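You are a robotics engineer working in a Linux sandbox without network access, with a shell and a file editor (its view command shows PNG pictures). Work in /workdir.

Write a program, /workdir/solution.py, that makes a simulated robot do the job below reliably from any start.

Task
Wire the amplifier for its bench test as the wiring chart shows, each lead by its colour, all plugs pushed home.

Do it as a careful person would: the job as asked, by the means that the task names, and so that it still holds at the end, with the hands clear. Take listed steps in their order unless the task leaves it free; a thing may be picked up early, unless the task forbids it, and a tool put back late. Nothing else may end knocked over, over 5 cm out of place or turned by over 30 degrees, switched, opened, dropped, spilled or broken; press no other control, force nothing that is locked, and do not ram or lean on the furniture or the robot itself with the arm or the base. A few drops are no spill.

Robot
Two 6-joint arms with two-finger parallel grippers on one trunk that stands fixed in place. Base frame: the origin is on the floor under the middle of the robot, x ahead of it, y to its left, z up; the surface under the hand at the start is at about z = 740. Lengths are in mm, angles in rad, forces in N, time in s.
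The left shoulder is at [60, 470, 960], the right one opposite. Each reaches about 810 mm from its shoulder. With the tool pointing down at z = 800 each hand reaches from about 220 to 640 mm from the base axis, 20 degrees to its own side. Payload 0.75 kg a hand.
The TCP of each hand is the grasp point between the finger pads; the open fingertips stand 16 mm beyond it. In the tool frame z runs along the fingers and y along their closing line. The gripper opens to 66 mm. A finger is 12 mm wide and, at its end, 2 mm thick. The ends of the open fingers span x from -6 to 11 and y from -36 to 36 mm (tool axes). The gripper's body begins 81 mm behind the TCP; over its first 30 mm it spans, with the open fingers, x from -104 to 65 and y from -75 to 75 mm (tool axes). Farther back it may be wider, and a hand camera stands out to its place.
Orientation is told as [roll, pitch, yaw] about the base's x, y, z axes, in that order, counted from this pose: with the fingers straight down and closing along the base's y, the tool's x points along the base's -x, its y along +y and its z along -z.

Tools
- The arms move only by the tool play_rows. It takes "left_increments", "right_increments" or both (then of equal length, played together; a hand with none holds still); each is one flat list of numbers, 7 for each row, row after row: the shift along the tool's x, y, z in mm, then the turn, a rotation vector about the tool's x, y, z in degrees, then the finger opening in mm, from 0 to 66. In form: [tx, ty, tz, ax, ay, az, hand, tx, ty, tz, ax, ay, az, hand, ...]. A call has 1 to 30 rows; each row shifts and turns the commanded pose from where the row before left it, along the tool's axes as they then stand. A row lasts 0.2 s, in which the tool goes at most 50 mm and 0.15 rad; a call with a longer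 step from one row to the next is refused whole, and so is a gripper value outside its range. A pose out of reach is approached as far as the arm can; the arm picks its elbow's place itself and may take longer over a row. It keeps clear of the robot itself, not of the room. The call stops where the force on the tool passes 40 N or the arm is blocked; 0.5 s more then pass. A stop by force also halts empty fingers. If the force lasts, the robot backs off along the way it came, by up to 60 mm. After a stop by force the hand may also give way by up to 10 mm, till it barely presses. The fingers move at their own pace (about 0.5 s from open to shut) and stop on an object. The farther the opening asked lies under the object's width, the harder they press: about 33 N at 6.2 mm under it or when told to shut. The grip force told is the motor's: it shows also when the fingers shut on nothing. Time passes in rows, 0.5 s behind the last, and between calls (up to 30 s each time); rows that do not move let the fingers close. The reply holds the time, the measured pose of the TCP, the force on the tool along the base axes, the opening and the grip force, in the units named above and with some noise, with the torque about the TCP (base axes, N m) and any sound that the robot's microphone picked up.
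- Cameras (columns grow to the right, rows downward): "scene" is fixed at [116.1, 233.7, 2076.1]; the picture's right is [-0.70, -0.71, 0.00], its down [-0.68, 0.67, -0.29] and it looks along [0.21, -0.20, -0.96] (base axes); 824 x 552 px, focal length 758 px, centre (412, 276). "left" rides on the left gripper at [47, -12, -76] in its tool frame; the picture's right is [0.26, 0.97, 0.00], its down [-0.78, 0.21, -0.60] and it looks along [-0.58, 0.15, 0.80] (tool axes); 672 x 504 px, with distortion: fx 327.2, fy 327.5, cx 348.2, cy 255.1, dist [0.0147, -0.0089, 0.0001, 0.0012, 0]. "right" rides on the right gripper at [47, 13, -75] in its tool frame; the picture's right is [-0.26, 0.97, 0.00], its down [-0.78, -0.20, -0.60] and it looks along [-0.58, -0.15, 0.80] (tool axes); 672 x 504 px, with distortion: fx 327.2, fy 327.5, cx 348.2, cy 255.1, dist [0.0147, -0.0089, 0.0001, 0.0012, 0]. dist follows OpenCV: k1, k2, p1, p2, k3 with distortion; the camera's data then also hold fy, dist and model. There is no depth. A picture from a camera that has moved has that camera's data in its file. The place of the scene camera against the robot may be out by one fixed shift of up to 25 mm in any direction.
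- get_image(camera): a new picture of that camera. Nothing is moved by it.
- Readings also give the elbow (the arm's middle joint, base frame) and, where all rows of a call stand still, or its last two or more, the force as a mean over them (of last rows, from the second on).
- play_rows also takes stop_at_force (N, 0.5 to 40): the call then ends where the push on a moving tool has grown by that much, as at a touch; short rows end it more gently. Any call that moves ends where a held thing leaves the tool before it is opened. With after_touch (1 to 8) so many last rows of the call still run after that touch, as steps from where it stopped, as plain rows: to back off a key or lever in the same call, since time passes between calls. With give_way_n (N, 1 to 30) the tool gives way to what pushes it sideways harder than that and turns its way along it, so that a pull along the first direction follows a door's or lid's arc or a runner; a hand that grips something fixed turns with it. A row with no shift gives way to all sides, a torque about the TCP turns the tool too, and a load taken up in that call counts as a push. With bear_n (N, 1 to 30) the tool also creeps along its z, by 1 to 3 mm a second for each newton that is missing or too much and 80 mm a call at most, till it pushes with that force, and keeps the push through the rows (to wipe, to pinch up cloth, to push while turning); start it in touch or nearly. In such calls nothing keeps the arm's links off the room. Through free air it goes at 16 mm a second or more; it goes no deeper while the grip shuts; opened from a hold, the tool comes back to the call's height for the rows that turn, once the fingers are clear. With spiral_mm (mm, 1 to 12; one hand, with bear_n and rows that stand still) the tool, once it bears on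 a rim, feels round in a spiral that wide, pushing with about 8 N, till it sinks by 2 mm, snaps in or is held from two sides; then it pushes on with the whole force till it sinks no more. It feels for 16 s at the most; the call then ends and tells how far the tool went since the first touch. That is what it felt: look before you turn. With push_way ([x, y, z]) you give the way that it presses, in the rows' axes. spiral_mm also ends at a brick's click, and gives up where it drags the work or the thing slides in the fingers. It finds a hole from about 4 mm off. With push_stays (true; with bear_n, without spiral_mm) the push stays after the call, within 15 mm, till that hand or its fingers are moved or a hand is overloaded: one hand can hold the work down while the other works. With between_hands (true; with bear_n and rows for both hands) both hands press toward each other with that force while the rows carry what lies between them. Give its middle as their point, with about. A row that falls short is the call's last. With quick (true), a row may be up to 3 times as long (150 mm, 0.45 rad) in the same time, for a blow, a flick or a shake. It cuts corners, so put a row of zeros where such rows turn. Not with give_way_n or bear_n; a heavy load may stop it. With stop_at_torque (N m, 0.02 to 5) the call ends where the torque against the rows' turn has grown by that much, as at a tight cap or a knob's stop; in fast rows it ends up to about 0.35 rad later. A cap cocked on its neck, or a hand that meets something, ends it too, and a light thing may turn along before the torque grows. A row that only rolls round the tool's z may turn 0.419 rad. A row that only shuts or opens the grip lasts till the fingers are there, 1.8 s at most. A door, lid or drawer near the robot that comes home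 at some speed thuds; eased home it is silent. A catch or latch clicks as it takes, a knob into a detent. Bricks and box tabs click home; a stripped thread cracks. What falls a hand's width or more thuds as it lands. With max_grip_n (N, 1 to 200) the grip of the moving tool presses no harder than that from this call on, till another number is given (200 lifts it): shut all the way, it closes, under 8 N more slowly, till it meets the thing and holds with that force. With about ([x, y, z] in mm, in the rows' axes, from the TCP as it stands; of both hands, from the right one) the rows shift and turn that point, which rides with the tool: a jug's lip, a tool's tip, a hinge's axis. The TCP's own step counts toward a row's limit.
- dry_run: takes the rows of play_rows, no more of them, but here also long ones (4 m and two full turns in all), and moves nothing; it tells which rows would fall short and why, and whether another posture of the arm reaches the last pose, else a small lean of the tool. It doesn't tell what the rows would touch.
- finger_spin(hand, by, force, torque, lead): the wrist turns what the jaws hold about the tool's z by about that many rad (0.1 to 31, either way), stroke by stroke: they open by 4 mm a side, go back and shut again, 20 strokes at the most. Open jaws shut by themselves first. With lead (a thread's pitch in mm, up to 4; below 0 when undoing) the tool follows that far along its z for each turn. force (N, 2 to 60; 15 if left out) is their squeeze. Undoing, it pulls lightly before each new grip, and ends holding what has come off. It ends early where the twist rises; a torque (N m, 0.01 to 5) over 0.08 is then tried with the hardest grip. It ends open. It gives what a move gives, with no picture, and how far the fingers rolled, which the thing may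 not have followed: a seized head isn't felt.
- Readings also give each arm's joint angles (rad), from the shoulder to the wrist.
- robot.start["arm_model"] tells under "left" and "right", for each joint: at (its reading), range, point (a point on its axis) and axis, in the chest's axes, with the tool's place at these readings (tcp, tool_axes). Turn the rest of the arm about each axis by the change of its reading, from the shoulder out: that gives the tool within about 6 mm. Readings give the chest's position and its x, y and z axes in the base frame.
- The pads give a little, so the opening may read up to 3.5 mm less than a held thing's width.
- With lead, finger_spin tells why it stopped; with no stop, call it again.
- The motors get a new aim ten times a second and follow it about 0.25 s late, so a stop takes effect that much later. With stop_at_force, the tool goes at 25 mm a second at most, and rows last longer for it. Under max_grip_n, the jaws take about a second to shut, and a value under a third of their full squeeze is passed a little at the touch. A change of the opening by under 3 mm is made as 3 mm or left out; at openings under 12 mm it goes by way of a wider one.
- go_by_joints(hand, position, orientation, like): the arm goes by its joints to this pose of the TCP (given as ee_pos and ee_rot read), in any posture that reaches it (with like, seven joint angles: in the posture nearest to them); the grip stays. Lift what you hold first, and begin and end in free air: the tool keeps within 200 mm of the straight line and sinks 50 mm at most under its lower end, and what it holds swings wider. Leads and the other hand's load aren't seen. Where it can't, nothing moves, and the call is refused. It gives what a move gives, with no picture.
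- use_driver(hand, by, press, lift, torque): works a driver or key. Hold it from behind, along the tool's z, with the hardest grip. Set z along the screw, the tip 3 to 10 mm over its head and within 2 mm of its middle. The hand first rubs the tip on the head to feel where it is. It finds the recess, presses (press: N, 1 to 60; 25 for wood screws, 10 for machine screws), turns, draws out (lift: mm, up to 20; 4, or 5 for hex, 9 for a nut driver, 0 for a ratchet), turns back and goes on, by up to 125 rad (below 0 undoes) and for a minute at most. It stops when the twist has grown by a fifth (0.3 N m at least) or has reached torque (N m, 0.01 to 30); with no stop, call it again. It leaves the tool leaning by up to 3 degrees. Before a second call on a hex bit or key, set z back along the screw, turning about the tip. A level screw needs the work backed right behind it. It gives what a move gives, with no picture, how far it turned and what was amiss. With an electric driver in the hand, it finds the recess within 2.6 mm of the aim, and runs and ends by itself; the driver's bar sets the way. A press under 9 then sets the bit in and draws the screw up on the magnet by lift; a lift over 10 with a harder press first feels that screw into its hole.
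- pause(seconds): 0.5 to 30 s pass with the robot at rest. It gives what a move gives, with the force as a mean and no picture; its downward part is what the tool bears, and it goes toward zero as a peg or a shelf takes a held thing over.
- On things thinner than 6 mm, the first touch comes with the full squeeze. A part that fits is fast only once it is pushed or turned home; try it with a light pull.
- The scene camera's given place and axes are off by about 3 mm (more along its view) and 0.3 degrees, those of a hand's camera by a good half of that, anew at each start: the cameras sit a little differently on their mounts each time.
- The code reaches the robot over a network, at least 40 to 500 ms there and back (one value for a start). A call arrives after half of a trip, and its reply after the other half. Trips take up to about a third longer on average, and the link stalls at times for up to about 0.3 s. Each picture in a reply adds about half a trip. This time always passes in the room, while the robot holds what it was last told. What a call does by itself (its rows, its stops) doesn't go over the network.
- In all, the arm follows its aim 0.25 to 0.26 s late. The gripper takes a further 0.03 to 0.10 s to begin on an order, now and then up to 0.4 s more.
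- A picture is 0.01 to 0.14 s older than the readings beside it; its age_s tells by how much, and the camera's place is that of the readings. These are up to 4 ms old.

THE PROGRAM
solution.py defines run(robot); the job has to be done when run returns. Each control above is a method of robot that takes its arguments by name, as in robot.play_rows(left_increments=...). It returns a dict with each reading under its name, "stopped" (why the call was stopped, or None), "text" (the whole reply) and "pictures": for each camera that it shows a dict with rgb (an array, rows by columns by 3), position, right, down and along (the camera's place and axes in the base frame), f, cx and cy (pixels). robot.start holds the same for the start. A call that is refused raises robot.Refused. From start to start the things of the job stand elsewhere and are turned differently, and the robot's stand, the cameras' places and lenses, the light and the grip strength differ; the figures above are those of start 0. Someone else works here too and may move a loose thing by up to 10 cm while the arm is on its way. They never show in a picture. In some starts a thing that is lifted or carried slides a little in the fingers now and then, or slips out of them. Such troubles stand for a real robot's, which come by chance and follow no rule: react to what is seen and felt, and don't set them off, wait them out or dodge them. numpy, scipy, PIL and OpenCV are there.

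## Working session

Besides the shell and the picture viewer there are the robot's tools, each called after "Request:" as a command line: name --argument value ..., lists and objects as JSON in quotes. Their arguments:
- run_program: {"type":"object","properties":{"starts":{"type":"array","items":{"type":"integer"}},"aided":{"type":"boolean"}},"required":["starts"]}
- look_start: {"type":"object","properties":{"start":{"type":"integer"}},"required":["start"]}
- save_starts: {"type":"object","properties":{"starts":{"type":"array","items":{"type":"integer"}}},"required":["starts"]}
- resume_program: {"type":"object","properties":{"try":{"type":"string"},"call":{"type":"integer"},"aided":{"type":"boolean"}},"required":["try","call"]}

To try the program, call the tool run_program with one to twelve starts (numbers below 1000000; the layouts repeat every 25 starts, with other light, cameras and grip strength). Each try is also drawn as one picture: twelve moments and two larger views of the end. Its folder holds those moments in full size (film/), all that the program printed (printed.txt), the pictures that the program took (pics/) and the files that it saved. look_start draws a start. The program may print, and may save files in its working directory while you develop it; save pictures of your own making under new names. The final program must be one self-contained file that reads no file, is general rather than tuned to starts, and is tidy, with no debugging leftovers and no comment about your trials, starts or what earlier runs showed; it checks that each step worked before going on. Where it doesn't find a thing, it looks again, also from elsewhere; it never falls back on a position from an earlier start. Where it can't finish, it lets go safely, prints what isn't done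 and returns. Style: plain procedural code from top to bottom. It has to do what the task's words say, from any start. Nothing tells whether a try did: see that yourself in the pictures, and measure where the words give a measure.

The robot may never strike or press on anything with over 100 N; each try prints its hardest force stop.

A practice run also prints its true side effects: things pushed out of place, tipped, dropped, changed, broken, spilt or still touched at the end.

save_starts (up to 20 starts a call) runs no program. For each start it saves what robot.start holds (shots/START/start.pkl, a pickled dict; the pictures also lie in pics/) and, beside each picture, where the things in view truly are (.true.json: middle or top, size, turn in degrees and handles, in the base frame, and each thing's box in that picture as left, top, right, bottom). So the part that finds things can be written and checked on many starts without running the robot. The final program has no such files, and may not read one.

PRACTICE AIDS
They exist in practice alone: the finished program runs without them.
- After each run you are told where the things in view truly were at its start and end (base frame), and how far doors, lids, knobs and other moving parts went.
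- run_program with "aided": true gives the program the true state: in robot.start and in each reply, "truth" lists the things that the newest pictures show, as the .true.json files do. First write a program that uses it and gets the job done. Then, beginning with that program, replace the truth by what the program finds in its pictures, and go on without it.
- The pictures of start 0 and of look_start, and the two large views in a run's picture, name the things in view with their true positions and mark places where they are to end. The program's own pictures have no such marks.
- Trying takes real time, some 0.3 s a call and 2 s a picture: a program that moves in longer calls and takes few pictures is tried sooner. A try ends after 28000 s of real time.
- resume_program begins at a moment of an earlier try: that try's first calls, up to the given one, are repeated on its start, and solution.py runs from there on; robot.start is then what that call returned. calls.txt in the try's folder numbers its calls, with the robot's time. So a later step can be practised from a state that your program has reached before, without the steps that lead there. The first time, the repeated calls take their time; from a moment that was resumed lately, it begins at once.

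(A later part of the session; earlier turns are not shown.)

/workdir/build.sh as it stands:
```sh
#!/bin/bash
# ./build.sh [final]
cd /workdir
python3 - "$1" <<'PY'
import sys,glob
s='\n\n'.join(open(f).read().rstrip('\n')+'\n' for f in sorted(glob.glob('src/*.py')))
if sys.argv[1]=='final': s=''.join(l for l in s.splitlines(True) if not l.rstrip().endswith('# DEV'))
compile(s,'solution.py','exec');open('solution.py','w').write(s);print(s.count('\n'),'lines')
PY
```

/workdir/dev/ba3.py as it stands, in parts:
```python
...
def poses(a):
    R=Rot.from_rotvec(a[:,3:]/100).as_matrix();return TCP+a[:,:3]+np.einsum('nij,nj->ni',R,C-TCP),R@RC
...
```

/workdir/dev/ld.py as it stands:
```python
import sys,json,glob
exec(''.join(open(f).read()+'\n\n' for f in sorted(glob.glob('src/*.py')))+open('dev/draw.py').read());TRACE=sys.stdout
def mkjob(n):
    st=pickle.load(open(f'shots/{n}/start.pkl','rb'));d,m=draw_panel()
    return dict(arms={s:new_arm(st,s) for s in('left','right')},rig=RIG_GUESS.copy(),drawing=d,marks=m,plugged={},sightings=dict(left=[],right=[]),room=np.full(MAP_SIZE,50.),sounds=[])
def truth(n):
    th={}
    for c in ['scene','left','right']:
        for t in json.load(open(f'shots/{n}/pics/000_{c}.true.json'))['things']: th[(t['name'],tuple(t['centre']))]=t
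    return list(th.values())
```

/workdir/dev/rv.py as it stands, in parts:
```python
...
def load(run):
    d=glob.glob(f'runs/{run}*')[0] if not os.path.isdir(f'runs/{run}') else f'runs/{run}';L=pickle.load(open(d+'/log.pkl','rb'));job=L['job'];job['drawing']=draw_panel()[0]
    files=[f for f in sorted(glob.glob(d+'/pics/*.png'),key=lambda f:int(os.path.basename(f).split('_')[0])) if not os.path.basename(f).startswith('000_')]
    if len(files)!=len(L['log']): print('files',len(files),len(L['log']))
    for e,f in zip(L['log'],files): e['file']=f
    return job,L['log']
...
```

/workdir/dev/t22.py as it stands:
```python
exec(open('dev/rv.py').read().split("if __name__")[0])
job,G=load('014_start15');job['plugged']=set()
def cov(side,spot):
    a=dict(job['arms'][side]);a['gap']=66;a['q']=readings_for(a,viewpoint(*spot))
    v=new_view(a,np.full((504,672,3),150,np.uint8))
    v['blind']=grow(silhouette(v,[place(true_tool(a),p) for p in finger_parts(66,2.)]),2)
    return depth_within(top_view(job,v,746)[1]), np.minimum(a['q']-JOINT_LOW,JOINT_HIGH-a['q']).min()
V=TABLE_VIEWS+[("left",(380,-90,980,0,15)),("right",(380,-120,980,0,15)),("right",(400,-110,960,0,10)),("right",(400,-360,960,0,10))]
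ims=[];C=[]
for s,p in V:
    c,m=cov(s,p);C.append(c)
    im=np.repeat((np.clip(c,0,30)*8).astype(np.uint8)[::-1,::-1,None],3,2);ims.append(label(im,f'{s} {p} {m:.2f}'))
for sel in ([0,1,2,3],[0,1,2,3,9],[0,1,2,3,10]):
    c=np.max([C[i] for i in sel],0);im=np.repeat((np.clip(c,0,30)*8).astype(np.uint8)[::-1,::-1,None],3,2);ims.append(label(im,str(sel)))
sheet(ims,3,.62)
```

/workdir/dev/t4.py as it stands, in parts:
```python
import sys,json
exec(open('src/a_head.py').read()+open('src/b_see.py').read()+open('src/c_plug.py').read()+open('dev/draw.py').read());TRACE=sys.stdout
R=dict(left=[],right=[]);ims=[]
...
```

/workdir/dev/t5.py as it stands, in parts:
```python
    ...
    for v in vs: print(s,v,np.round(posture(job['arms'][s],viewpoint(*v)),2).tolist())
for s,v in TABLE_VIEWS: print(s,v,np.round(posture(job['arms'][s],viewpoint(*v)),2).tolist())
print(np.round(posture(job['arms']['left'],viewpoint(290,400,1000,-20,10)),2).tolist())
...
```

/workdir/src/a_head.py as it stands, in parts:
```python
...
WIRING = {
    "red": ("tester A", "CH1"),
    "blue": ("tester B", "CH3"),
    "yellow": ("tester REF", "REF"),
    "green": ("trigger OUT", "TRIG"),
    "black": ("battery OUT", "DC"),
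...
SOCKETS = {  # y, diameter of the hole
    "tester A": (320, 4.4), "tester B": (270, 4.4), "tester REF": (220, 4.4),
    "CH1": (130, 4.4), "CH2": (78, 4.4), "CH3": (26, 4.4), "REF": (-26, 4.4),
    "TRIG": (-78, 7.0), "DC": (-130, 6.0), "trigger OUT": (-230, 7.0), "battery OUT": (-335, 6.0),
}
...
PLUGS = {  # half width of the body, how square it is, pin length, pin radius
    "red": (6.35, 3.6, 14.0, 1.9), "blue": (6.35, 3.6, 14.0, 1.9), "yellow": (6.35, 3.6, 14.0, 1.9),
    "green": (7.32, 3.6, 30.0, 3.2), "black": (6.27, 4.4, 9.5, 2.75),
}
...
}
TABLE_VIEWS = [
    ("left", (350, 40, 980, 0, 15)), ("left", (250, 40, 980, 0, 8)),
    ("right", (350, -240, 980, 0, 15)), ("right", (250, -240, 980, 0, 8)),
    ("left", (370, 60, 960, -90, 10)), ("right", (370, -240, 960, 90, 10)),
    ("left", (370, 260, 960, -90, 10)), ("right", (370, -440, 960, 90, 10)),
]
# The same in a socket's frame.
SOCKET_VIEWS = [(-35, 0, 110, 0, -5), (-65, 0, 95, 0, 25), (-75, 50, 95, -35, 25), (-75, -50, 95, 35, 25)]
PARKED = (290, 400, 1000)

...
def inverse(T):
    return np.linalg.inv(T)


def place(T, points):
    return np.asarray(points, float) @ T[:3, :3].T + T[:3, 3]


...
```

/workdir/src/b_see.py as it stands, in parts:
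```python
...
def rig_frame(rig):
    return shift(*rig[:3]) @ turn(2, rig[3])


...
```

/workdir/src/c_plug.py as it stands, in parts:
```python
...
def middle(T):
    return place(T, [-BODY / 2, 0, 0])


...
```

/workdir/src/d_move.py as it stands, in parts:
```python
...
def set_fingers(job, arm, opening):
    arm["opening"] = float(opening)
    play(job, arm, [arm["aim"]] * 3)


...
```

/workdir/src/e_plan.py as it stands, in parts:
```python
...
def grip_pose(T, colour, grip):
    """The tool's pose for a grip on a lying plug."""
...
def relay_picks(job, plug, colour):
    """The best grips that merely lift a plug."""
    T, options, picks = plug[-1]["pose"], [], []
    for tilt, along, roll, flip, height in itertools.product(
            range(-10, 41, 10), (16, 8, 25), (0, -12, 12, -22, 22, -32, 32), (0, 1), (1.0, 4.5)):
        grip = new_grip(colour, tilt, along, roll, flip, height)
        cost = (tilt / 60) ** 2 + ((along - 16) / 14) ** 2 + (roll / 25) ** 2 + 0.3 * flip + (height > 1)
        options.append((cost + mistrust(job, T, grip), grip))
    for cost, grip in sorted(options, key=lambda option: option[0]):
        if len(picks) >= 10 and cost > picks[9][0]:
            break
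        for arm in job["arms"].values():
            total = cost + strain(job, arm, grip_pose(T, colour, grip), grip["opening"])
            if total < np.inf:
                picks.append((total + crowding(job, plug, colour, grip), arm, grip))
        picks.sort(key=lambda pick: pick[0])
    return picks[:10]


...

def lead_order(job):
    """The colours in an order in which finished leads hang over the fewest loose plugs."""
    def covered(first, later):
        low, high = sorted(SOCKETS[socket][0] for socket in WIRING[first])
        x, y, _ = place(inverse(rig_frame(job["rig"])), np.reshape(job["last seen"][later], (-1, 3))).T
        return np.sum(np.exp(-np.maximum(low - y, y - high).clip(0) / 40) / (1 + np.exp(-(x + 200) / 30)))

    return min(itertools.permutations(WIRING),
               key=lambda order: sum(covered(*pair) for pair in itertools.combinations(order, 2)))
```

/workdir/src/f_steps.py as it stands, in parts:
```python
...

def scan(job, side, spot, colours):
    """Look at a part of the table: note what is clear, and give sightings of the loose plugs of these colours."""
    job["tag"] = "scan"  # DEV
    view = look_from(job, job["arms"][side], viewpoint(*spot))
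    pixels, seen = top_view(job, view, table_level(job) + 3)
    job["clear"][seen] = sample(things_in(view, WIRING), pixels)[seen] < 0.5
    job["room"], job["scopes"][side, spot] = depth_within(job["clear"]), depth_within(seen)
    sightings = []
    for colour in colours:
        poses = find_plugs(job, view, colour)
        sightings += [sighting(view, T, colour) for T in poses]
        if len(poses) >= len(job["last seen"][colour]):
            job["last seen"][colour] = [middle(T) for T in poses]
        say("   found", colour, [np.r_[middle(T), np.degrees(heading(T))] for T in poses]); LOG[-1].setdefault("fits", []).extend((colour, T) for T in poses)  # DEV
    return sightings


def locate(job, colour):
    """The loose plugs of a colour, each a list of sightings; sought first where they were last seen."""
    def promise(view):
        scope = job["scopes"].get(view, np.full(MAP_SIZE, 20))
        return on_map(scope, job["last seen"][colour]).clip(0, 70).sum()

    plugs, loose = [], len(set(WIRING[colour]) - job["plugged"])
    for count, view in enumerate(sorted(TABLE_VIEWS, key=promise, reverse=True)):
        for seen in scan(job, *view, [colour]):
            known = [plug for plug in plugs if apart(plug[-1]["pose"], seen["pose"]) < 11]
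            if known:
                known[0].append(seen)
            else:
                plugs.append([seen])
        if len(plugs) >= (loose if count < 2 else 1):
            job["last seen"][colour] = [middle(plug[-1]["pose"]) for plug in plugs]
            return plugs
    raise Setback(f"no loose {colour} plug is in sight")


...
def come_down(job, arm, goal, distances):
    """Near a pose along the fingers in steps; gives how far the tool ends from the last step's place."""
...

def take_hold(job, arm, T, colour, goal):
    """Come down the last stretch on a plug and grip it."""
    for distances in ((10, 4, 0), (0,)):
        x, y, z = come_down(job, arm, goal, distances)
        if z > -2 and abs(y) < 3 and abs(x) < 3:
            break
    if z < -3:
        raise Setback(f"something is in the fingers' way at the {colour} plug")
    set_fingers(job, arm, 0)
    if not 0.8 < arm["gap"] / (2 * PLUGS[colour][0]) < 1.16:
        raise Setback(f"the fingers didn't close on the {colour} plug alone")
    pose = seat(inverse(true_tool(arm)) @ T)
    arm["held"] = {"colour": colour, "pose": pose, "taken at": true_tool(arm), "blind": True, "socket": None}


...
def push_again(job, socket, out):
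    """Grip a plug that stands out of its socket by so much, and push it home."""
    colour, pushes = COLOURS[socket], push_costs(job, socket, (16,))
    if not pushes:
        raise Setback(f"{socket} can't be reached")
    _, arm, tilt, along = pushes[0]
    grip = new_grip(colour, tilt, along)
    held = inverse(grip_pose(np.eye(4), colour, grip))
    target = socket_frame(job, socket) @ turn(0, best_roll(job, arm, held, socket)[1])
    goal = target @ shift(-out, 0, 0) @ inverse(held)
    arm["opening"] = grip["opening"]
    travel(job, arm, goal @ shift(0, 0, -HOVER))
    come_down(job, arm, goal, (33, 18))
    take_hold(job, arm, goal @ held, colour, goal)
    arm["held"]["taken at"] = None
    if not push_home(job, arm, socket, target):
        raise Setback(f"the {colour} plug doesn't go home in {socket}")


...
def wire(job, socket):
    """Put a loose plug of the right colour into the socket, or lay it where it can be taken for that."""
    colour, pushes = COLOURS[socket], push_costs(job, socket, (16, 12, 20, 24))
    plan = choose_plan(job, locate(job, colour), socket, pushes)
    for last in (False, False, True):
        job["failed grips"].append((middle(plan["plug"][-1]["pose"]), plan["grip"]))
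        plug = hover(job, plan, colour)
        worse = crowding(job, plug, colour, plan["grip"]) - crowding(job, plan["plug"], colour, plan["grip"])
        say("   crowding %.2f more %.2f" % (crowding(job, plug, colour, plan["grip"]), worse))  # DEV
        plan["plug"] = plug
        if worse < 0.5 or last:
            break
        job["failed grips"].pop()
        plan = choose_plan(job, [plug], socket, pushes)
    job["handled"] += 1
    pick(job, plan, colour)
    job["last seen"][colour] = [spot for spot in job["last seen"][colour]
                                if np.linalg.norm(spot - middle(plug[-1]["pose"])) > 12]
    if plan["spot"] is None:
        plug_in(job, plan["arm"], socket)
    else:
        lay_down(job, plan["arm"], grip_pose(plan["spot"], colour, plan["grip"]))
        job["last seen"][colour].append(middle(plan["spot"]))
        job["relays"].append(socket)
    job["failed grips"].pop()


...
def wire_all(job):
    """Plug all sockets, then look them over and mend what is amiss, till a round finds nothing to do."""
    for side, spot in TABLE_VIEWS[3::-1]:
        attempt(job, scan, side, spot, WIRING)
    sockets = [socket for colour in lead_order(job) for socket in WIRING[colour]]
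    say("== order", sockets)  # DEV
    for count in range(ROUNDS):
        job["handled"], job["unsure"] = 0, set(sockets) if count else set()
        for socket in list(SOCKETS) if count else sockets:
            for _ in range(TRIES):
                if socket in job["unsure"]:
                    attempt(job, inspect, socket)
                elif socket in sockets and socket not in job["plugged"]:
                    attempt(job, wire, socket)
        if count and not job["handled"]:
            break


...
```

View /workdir/v/a.png

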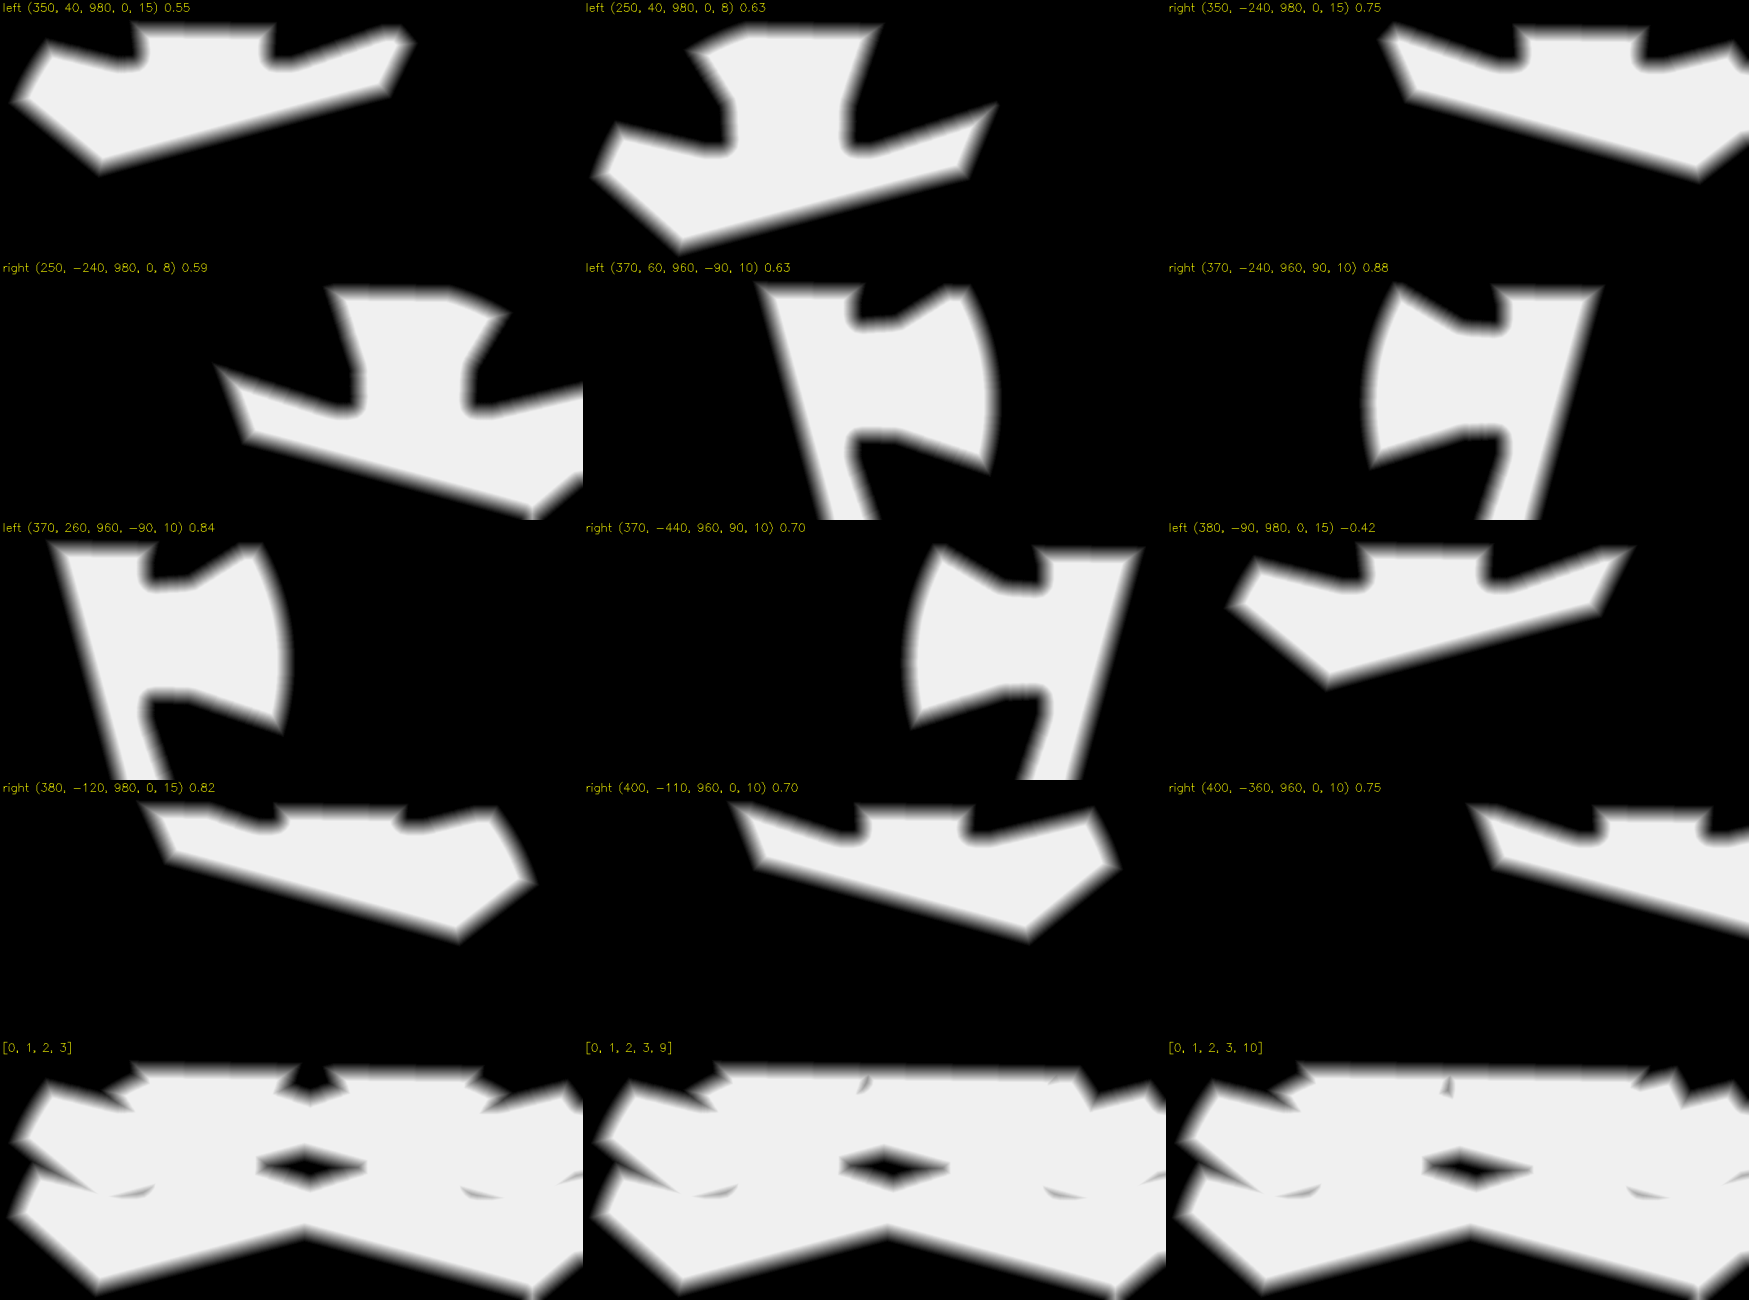

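```bash
cd /workdir; sed -i 's/^V=TABLE_VIEWS.*/V=TABLE_VIEWS[:4]+[("right",(300,-110,960,0,12)),("right",(320,-110,960,0,12))]/; s/for sel in (.*):/for sel in ([0,1,2,3],[0,1,2,3,4],[0,1,2,3,5]):/' dev/t22.py; python3 dev/t22.py
```

```text
(no output)
```

View /workdir/v/a.png

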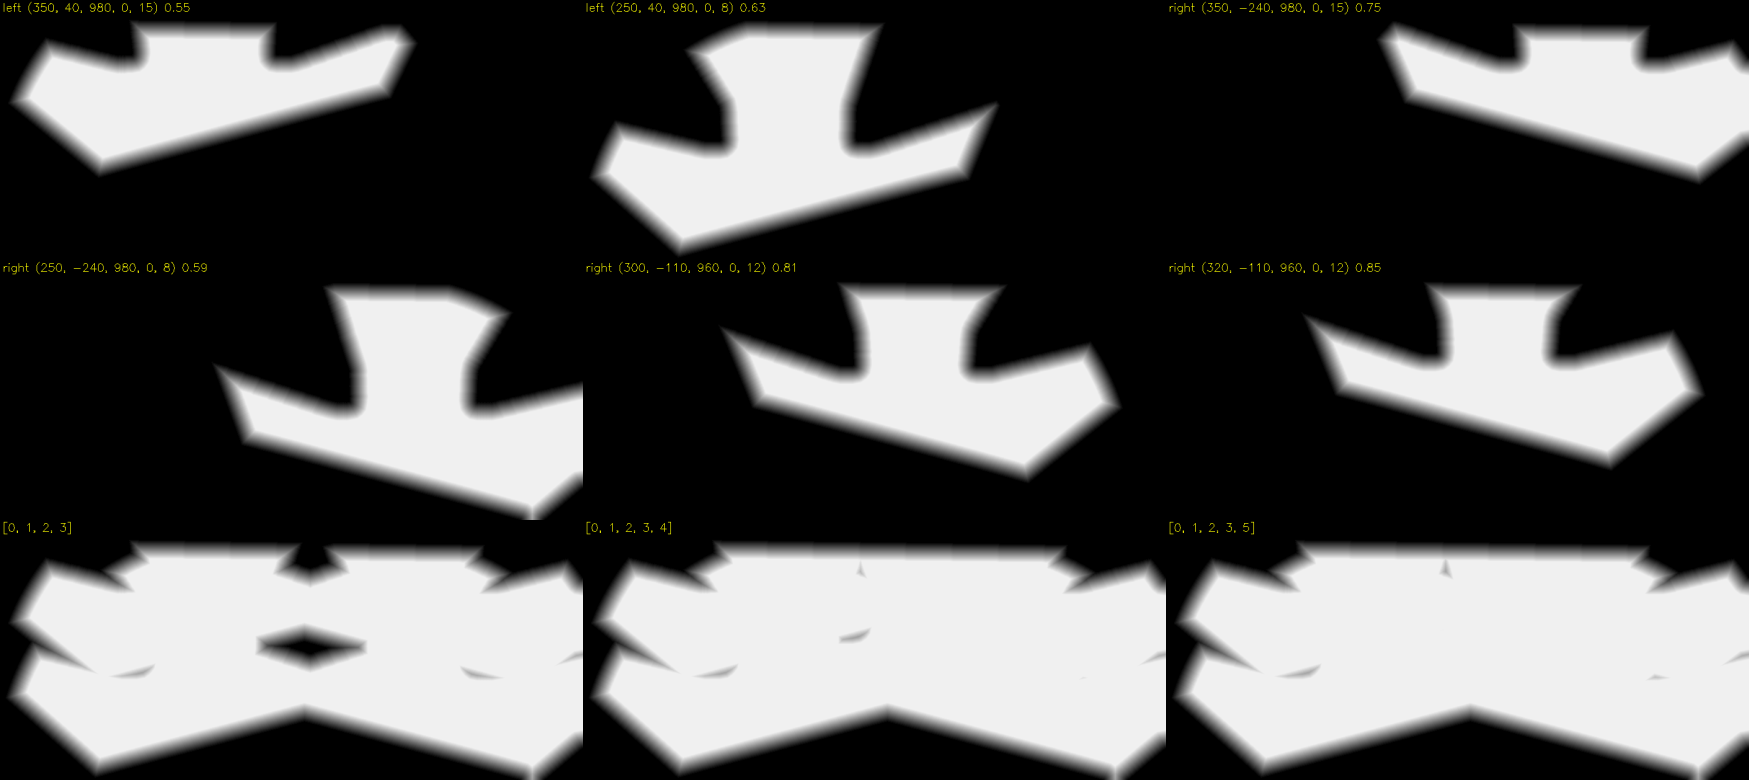

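```bash
cd /workdir; for r in 15 9; do n=$(grep -n "fingers' way" runs/014_start$r/trace.txt | head -1 | cut -d: -f1); sed -n $((n-22)),$((n+1))p runs/014_start$r/trace.txt | cut -c1-170; echo; done; cat dev/pins.py; python3 dev/pins.py 014_start14 | cut -c1-200 | head -120
```

```text
     c178 r t=315 [364.7 -40.  809.7] q [101 117  65 -12 153 275] lag [  3  -4 -18  -1   8   6] F [-10.1, -17.2, 0.8] gap 24.8  
        miss [ 5.5  1.4 -4.6 -5.5  2.2  6.7] [ 2  2 -2  2  2  2] sag [ -4.6 -17.8 -10.2  -2.    1.6  -2.4] fr [ 6.2 13.7  7.2  3.6  5.3  5.6]
   PIC 53 hover blue
   hover [-0.2 -1.6  2.3 -1.3 -0.4 -0.2]
   crowding 0.00 more 0.00
     c179 r t=317 [362.9 -43.1 790.1] q [101 119  69 -13 148 276] lag [ 3 -9  3 -5 -4  7] F [3.3, 4.4, 1.8] gap 24.8  
        miss [ 1.9 -4.6  5.7  0.3 -0.3  4.2] [ 2  2  2 -2 -2  2] sag [ -4.  -19.2  -7.7  -2.    1.6  -1.3] fr [ 6.4 12.4  8.   3.6  5.3  6. ]
     c180 r t=318 [361.3 -45.8 777. ] q [101 119  73 -13 144 277] lag [ 1 -9  6 -4 -5  6] F [3.7, 4.3, 2.3] gap 24.8  
        miss [-1.5 -1.8  5.3  1.2 -1.4  1.4] [ 1  2  2 -2 -2  2] sag [ -4.  -19.6  -5.8  -1.7   1.3  -1. ] fr [ 6.4 12.   8.6  3.5  5.4  6.1]
   off [ 1.  -0.  -0.7]
   PIC 54 near blue
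   near [-0.8  0.2  0.6 -0.4  0.6 -0.1] agree 0.99 [360.7 -54.3 747.8] [-0.9 -1.3]
     c181 r t=319 [363.6 -51.6 766.3] q [100 119  76 -13 140 277] lag [ -4 -35  -3   4   2   3] F [7.8, 12.3, -2.0] gap 24.8  
        miss [ 6.2 -3.3 -6.2  1.8  6.3 -2.5] [-2 -2  2  2 -2  2] sag [ -2.3 -20.3  -7.9  -1.3   2.5  -1.5] fr [ 5.9 12.7  8.   3.6  5.   5.9]
     c182 r t=320 [360.5 -49.5 764.5] q [101 119  77 -12 140 277] lag [  4 -34   4  -3  -8  -2] F [0.1, -0.7, -1.2] gap 24.8  
        miss [ 0.2 -0.7  3.7 -4.8 -5.2  5.7] [ 2 -1  2  2 -2 -2] sag [ -2.3 -20.3  -6.9  -2.1   1.7  -0.6] fr [ 5.9 12.7  8.3  3.4  5.3  5.6]
     c183 r t=321 [362.7 -49.2 763.3] q [101 119  77 -13 138 278] lag [  2 -30   8   0  -6   3] F [5.4, 6.7, -0.7] gap 24.8  
        miss [-1.1  2.8  6.9  5.1 -2.8 -1.7] [ 1 -1  2 -2 -2  2] sag [ -2.3 -20.3  -5.4  -1.4   1.3  -0.8] fr [ 5.9 12.7  8.8  3.1  5.4  5.5]
   off [ 0.9  1.4 -3.6]
     c184 r t=322 [362.2 -49.  763.2] q [101 119  77 -13 138 277] lag [  3 -29   8   3  -5  -3] F [2.9, 4.7, -0.9] gap 24.8  
        miss [-0.8  4.   4.6  1.7 -0.6  3.8] [ 1 -1  2  2 -2 -2] sag [ -2.3 -20.3  -4.3  -1.2   1.2  -0.3] fr [ 5.9 12.7  9.1  3.2  5.4  5.4]
   off [ 1.1  0.9 -3.5]
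!! setback something is in the fingers' way at the blue plug
     c185 r t=324 [361.5 -48.6 763.4] q [101 119  77 -13 138 277] lag [  2 -29   9   1  -6   2] F [-2.3, -3.9, -0.9] gap 34.7  

     c335 l t=556 [236.   81.8 813.3] q [-108   61  169  -21   72   79] lag [ 3 -5  5 -4 -8  6] F [1.1, -2.9, 3.5] gap 23.3  
        miss [-2.4  5.8  0.2 -2.8 -5.5  1.2] [ 2  2  2 -2 -2  2] sag [  1.  -13.5  -2.1  -2.1  -1.6   2.2] fr [3.2 7.4 7.2 0.9 3.9 2.8]
   PIC 69 hover yellow
   hover [ 2.1  0.3  3.7 -0.5 -0.1 -0. ]
   crowding 0.00 more 0.00
     c336 l t=558 [233.4  75.9 793.4] q [-109   67  169  -22   67   79] lag [ -1  -2 -14  -5  -1   5] F [-3.6, 8.2, 3.0] gap 23.3  
        miss [ 1.4  3.7 -5.1 -1.5  4.5  0.3] [-2  2 -2 -2 -2  2] sag [  1.5 -12.4  -4.3  -2.5  -0.5   2.2] fr [3.1 8.5 8.  1.  3.6 2.9]
     c337 l t=559 [233.   73.4 778. ] q [-109   71  168  -23   63   80] lag [ -1  -2 -18  -3   3   5] F [-4.2, 8.1, 3.0] gap 23.3  
        miss [ 0.7  2.3 -5.6  1.   6.7  0.2] [-2  2 -2 -2 -2  2] sag [  1.7 -11.9  -6.4  -2.3   1.    2.3] fr [3.  9.  8.6 1.  3.1 2.9]
   off [ 0.4 -0.6  0.1]
   PIC 70 near yellow
   near [-0.  -0.2  0.4  0.4  0.4  0. ] agree 0.87 [232.9  71.6 749.1] [-0.6  2.5]
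     c338 l t=561 [233.1  71.9 770. ] q [-109   73  167  -23   63   79] lag [ -3  -4 -17   3   1  -5] F [-3.3, 6.7, 3.7] gap 23.3  
        miss [-1.5 -0.9 -1.9  4.7  3.4 -4.3] [-2  2 -2  2 -2 -2] sag [  1.3 -12.   -6.9  -1.4   1.7   1.5] fr [3.1 8.8 8.8 1.3 2.8 3.1]
     c339 l t=562 [232.7  70.5 765.6] q [-110   74  166  -22   62   79] lag [ -1  -2 -15  -4  -4   1] F [-3.6, 10.2, 6.4] gap 23.3  
        miss [ 1.2  1.7  1.1 -4.3 -3.   2.2] [-2  2 -2  2 -2 -2] sag [  1.6 -11.8  -6.7  -2.1   1.2   1.8] fr [3.  9.1 8.7 1.  3.  3. ]
     c340 l t=563 [232.8  70.1 765.3] q [-110   75  166  -22   62   79] lag [ -1   9 -16  -9 -12   8] F [-4.2, 11.3, 11.0] gap 23.3  
        miss [ 0.5 11.4 -0.5 -5.9 -9.7  2.7] [-1  2 -2 -2 -2  2] sag [  1.6 -10.1  -6.8  -2.9  -0.1   2.2] fr [ 3.  10.8  8.8  1.3  3.4  3.1]
   off [-0.6  0.1 -4.5]
     c341 l t=564 [232.9  69.8 765.4] q [-110   75  166  -23   62   79] lag [ -1  12 -15  -9 -14   5] F [-4.1, 9.9, 10.5] gap 23.3  
        miss [ 0.3 11.1  0.4 -4.5 -9.9 -0.7] [-1  2 -2 -2 -2  2] sag [ 1.6 -8.4 -6.7 -3.5 -1.5  2.1] fr [ 3.  12.5  8.8  1.5  3.9  3.1]
   off [-0.9  0.3 -4.5]
!! setback something is in the fingers' way at the yellow plug
     c342 l t=565 [232.9  68.3 765.4] q [-110   75  166  -23   62   80] lag [  0  10 -11  -6 -13  -2] F [-5.8, 12.2, 9.6] gap 33.1  

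import re,sys,glob
for run in sys.argv[1:]:
 for d in sorted(glob.glob(f'runs/{run}*')):
  print('#####',d);s='';snap=False;F=0
  for l in open(d+'/trace.txt'):
    if 'PIC' in l and 'close' in l: s=l.strip()+': '
    if l.startswith(('   HOME','   FAILED','!!')) and s: print(s,l.split()[0]);s='   ' if 'FAILED' in l else ''
    if l.startswith('     c'):
        snap='snap' in l;F=sum(float(x)**2 for x in re.search(r'F \[(.*?)\]',l)[1].split(','))**.5
    m=re.match(r'\s+pin \[(.*?)\] \[(.*?)\] (\S+)',l)
    if m and s:
        p=[float(x) for x in m[1].split()];s+=f"{p[0]:.1f}({p[1]:.1f},{p[2]:.1f})"+('' if m[3]=='None' else f'F{float(m[3]):.0f}')+(f'*SNAP[{F:.0f}N]' if snap else '')+' '
##### runs/014_start14
PIC 23 close tester A: -9.5(0.0,-0.5) -6.1(-0.5,-0.2) -4.3(-0.2,-1.3) -1.9(0.4,-0.3) 1.7(1.6,1.7)F2 2.2(1.3,0.3)F2 3.3(0.9,-0.3)F6 5.7(0.6,-0.7)F9 6.8(0.9,-0.9)F9 9.5(0.6,-0.7)F12 10.7(0.8,-0.7)F12 12
PIC 31 close CH1: -10.7(-0.4,0.6) -7.6(0.3,-0.5) -4.1(0.1,-1.2) -1.2(-0.3,-0.7) 1.9(1.1,0.6)F2 3.5(0.1,-0.2)F2 4.8(0.2,-0.3)F2 5.2(0.2,-0.3)F2 7.3(0.3,-0.1)F6 8.9(0.2,-0.2)F6 9.3(0.1,-0.4)F6 10.6(0.1,
PIC 36 close trigger OUT: -11.8(0.6,-0.4) -7.1(-0.6,-0.5) -4.6(-0.5,-0.9) -1.5(-0.6,0.2) 1.5(-1.1,0.6)F2 4.7(-0.2,-0.4)F2 7.0(-0.3,-0.4)F2 9.3(-0.4,-0.2)F2 10.1(0.0,-0.7)F2 11.1(0.1,-0.7)F6 12.4(-0.1,
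PIC 41 close TRIG: -10.9(0.6,-0.6) -7.2(0.7,0.2) -4.4(0.3,-0.1) -1.4(0.4,0.8) 2.1(-0.7,0.5)F2 5.5(-0.2,-0.3)F2 8.1(-0.5,-0.1)F2 10.4(-0.3,-0.4)F2 11.3(-0.2,-0.6)F2 15.4(-0.2,-0.6)F6 17.5(-0.3,-0.4)F6 
PIC 46 close tester B: -10.6(0.5,-1.3) -7.3(0.0,-0.9) -4.8(-1.0,-0.2) -2.0(0.8,-0.4) 1.0(1.7,1.4)F2 3.1(0.1,-0.3)F2 4.5(0.2,-0.3)F2 5.4(-0.1,-0.2)F2 8.6(0.0,-0.5)F6 9.7(-0.3,-0.4)F6 10.3(-0.3,-0.6)F9 
PIC 54 close CH3: -11.0(-0.5,-1.5) -7.6(-0.6,0.0) -5.0(-1.4,-0.2) -1.7(-0.8,0.3) 0.9(-2.3,1.2)F2 1.1(-1.2,0.0)F2 1.2(-1.1,-0.1)F6 1.2(-1.2,-1.6)F9 1.4(-1.1,-2.0)F12 1.0(-0.7,-2.0)F2  FAILED
   -7.7(-0.0,-2.8) -3.4(1.0,2.4) -0.3(3.2,3.7) 1.2(-0.6,0.9)F2 1.2(-0.6,-1.1)F2 1.3(-0.5,-1.6)F6 1.3(-0.4,-2.3)F9 1.4(-0.5,-2.5)F12 1.3(-1.6,-2.4)F2  FAILED
   -9.6(-2.9,-1.7) -5.0(-0.6,-1.0) -2.1(-0.2,-0.5) 1.5(-2.7,0.6)F2 2.0(0.6,-1.8)F2 4.9(1.7,-2.3)F6 5.2(1.9,-2.1)F6 9.1(2.1,0.8)F9 10.9(2.3,0.5)F9 11.1(2.3,0.2)F9 11.2(2.4,-0.1)F12 11.7(2.4,-0.1)F16 15
PIC 59 close battery OUT: -10.8(-1.0,-1.1) -7.5(-1.2,0.3) -4.3(-1.4,0.0) -2.9(-1.1,-0.8) -0.4(-0.1,0.5)F2 0.9(-0.3,0.2)F2 2.0(-0.0,0.2)F2 3.8(-0.3,0.2)F6 4.2(-0.1,-0.0)F6 4.4(-0.1,0.1)F9 5.1(-0.1,0.0)
PIC 64 close DC: -11.6(-0.6,-0.9) -7.2(-1.1,-1.5) -3.5(-0.3,-0.6) -2.2(1.7,-0.7) 0.7(-0.2,-0.1)F2 2.3(-0.2,-0.0)F2 3.0(0.2,-0.2)F2 5.0(0.1,-0.1)F6 5.3(0.1,-0.1)F6 6.0(0.1,-0.2)F9 8.5(0.3,0.1)F12*SNAP[
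PIC 69 close tester REF: -10.0(-0.4,-0.6) -7.3(0.2,-0.9) -5.1(1.1,-1.6) -1.6(1.0,-0.5) 1.5(1.4,0.7)F2 3.0(0.4,-0.6)F2 4.1(0.3,-0.8)F2 4.9(0.5,-0.5)F6 5.6(0.3,-0.5)F9 8.3(0.5,-0.6)F12 9.4(0.3,-0.5)F12 
PIC 77 close REF: -11.9(-1.6,-0.2) -8.1(-1.5,-0.1) -4.0(-0.5,0.5) -1.3(-0.8,-0.1) 2.0(-0.9,0.1)F2 4.2(-0.2,-0.5)F2 4.6(-0.2,-0.4)F2 7.1(-0.0,-0.1)F6 8.9(0.2,-0.2)F6 9.7(0.0,-0.2)F6 10.8(0.2,-0.4)F9 15
```

```bash
cd /workdir; cp -r src bak/src014b; python3 - <<'E'
def sub(f,a,b):
    s=open(f).read();assert s.count(a)==1,(f,a,s.count(a));open(f,'w').write(s.replace(a,b))
sub('src/a_head.py','''TABLE_VIEWS = [
    ("left", (350, 40, 980, 0, 15)), ("left", (250, 40, 980, 0, 8)),
    ("right", (350, -240, 980, 0, 15)), ("right", (250, -240, 980, 0, 8)),
    ("left", (370, 60, 960, -90, 10)), ("right", (370, -240, 960, 90, 10)),
    ("left", (370, 260, 960, -90, 10)), ("right", (370, -440, 960, 90, 10)),
]
''','''TABLE_VIEWS = [
    ("right", (250, -240, 980, 0, 8)), ("right", (350, -240, 980, 0, 15)), ("right", (320, -100, 960, 0, 12)),
    ("left", (250, 40, 980, 0, 8)), ("left", (350, 40, 980, 0, 15)),
]
SIDE_VIEWS = [
    ("left", (370, 60, 960, -90, 10)), ("right", (370, -240, 960, 90, 10)),
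    ("left", (370, 260, 960, -90, 10)), ("right", (370, -440, 960, 90, 10)),
]
''')
sub('src/f_steps.py','sorted(TABLE_VIEWS, key=promise','sorted(TABLE_VIEWS + SIDE_VIEWS, key=promise')
sub('src/f_steps.py','in TABLE_VIEWS[3::-1]:','in TABLE_VIEWS:')
sub('src/f_steps.py','''        if len(poses) >= len(job["last seen"][colour]):
            job["last seen"][colour] = [middle(T) for T in poses]
''','''        for T in poses[::-1]:
            forget(job, colour, T)
            job["last seen"][colour] = [middle(T)] + job["last seen"][colour][:1]
''')
sub('src/f_steps.py','''def scan(job, side, spot, colours):''','''def forget(job, colour, T):
    job["last seen"][colour] = [spot for spot in job["last seen"][colour] if np.linalg.norm(spot - middle(T)) > 12]


def scan(job, side, spot, colours):''')
sub('src/f_steps.py','''    job["last seen"][colour] = [spot for spot in job["last seen"][colour]
                                if np.linalg.norm(spot - middle(plug[-1]["pose"])) > 12]
''','''    forget(job, colour, plug[-1]["pose"])
''')
sub('src/f_steps.py','''    sockets = [socket for colour in lead_order(job) for socket in WIRING[colour]]
''','''    sockets = socket_order(job)
''')
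s=open('src/e_plan.py').read()
s=s[:s.index('def lead_order(job):')]+'''def socket_order(job):
    """The sockets, lead by lead, in an order in which plugs and cords hang over the fewest loose plugs."""
    def hidden(sockets, colour, reach):
        sides = [SOCKETS[socket][0] for socket in sockets]
        x, y, _ = place(inverse(rig_frame(job["rig"])), np.reshape(job["last seen"][colour], (-1, 3))).T
        aside = np.maximum(min(sides) - y, y - max(sides)).clip(0)
        return np.sum(np.exp(-(aside / 55) ** 2) / (1 + np.exp(-6 * (x / reach + 1))))

    def hindrance(first, later):
        return hidden(WIRING[first], later, 200) + 8 * sum(hidden([socket], later, 65) for socket in WIRING[first])

    costs = {pair: hindrance(*pair) for pair in itertools.permutations(WIRING, 2)}
    colours = min(itertools.permutations(WIRING), key=lambda order: sum(map(costs.get, itertools.combinations(order, 2))))
    return [socket for colour in colours
            for socket in sorted(WIRING[colour], key=lambda socket: round(hidden([socket], colour, 100), 1))]
'''
open('src/e_plan.py','w').write(s)
sub('src/e_plan.py','(0, -12, 12, -22, 22, -32, 32)','(0, -12, 12, -20, 20, -26, 26, -32, 32)')
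sub('src/f_steps.py','''def take_hold(job, arm, T, colour, goal):
    """Come down the last stretch on a plug and grip it."""
    for distances in ((10, 4, 0), (0,)):''','''def take_hold(job, arm, T, colour, goal, grip):
    """Come down the last stretch on a plug and grip it."""
    for distances in ((10, 4, 0), (0,), (0,)):''')
sub('src/f_steps.py','''    set_fingers(job, arm, 0)
    if not 0.8''','''    if abs(grip["roll"]) > 15:  # narrowed fingers go deeper before the lower one meets the table
        snug = dict(grip, opening=2 * PLUGS[colour][0] + 3, height=grip["height"] - 2.5)
        set_fingers(job, arm, snug["opening"])
        come_down(job, arm, grip_pose(T, colour, snug), (0,))
    set_fingers(job, arm, 0)
    if not 0.8''')
sub('src/f_steps.py','take_hold(job, arm, T, colour, goal)\n','take_hold(job, arm, T, colour, goal, grip)\n')
sub('src/f_steps.py','take_hold(job, arm, goal @ held, colour, goal)','take_hold(job, arm, goal @ held, colour, goal, grip)')
E
./build.sh
cat > dev/t23.py <<'E'
exec(open('dev/ld.py').read())
import re
RIG={}
for n in range(25):
    th=truth(n);job=mkjob(n)
    import glob
    things=[t for c in ('scene',) for t in json.load(open(f'shots/{n}/pics/000_{c}.true.json'))['things']]
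    if n==0: print([t['name'] for t in things])
    P={c:[np.array(t['centre'],float) for t in th if t['name']==c+' plug'] for c in WIRING}
    front=557 if max(p[0] for v in P.values() for p in v)>495 else 507
    for cy in (-160,-110,-60):
        job['rig']=np.array([front,cy,778,0.]);job['last seen']=P
        if n in (7,15,17,6,5): print(n,front,cy,socket_order(job))
E
python3 dev/t23.py
```

```text
1559 lines
['red lead', 'red plug', 'red plug', 'blue lead', 'blue plug', 'blue plug', 'yellow lead', 'yellow plug', 'yellow plug', 'green lead', 'green plug', 'green plug', 'black lead', 'black plug', 'black plug']
5 557 -160 ['battery OUT', 'DC', 'trigger OUT', 'TRIG', 'tester B', 'CH3', 'tester A', 'CH1', 'tester REF', 'REF']
5 557 -110 ['trigger OUT', 'TRIG', 'tester B', 'CH3', 'tester A', 'CH1', 'battery OUT', 'DC', 'tester REF', 'REF']
5 557 -60 ['tester A', 'CH1', 'tester B', 'CH3', 'trigger OUT', 'TRIG', 'battery OUT', 'DC', 'tester REF', 'REF']
6 557 -160 ['tester A', 'CH1', 'tester B', 'CH3', 'tester REF', 'REF', 'trigger OUT', 'TRIG', 'battery OUT', 'DC']
6 557 -110 ['tester A', 'CH1', 'tester B', 'CH3', 'tester REF', 'REF', 'TRIG', 'trigger OUT', 'battery OUT', 'DC']
6 557 -60 ['tester A', 'CH1', 'tester B', 'CH3', 'tester REF', 'REF', 'TRIG', 'trigger OUT', 'battery OUT', 'DC']
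7 557 -160 ['tester A', 'CH1', 'trigger OUT', 'TRIG', 'battery OUT', 'DC', 'tester B', 'CH3', 'tester REF', 'REF']
7 557 -110 ['tester B', 'CH3', 'tester A', 'CH1', 'tester REF', 'REF', 'TRIG', 'trigger OUT', 'battery OUT', 'DC']
7 557 -60 ['tester B', 'CH3', 'tester A', 'CH1', 'tester REF', 'REF', 'TRIG', 'trigger OUT', 'battery OUT', 'DC']
15 557 -160 ['tester A', 'CH1', 'trigger OUT', 'TRIG', 'battery OUT', 'DC', 'tester B', 'CH3', 'tester REF', 'REF']
15 557 -110 ['tester A', 'CH1', 'TRIG', 'trigger OUT', 'battery OUT', 'DC', 'tester B', 'CH3', 'tester REF', 'REF']
15 557 -60 ['tester B', 'CH3', 'tester A', 'CH1', 'TRIG', 'trigger OUT', 'battery OUT', 'DC', 'tester REF', 'REF']
17 557 -160 ['tester A', 'CH1', 'battery OUT', 'DC', 'trigger OUT', 'TRIG', 'tester B', 'CH3', 'tester REF', 'REF']
17 557 -110 ['tester A', 'CH1', 'tester B', 'CH3', 'trigger OUT', 'TRIG', 'tester REF', 'REF', 'battery OUT', 'DC']
17 557 -60 ['tester A', 'CH1', 'tester B', 'CH3', 'tester REF', 'REF', 'trigger OUT', 'TRIG', 'battery OUT', 'DC']
```

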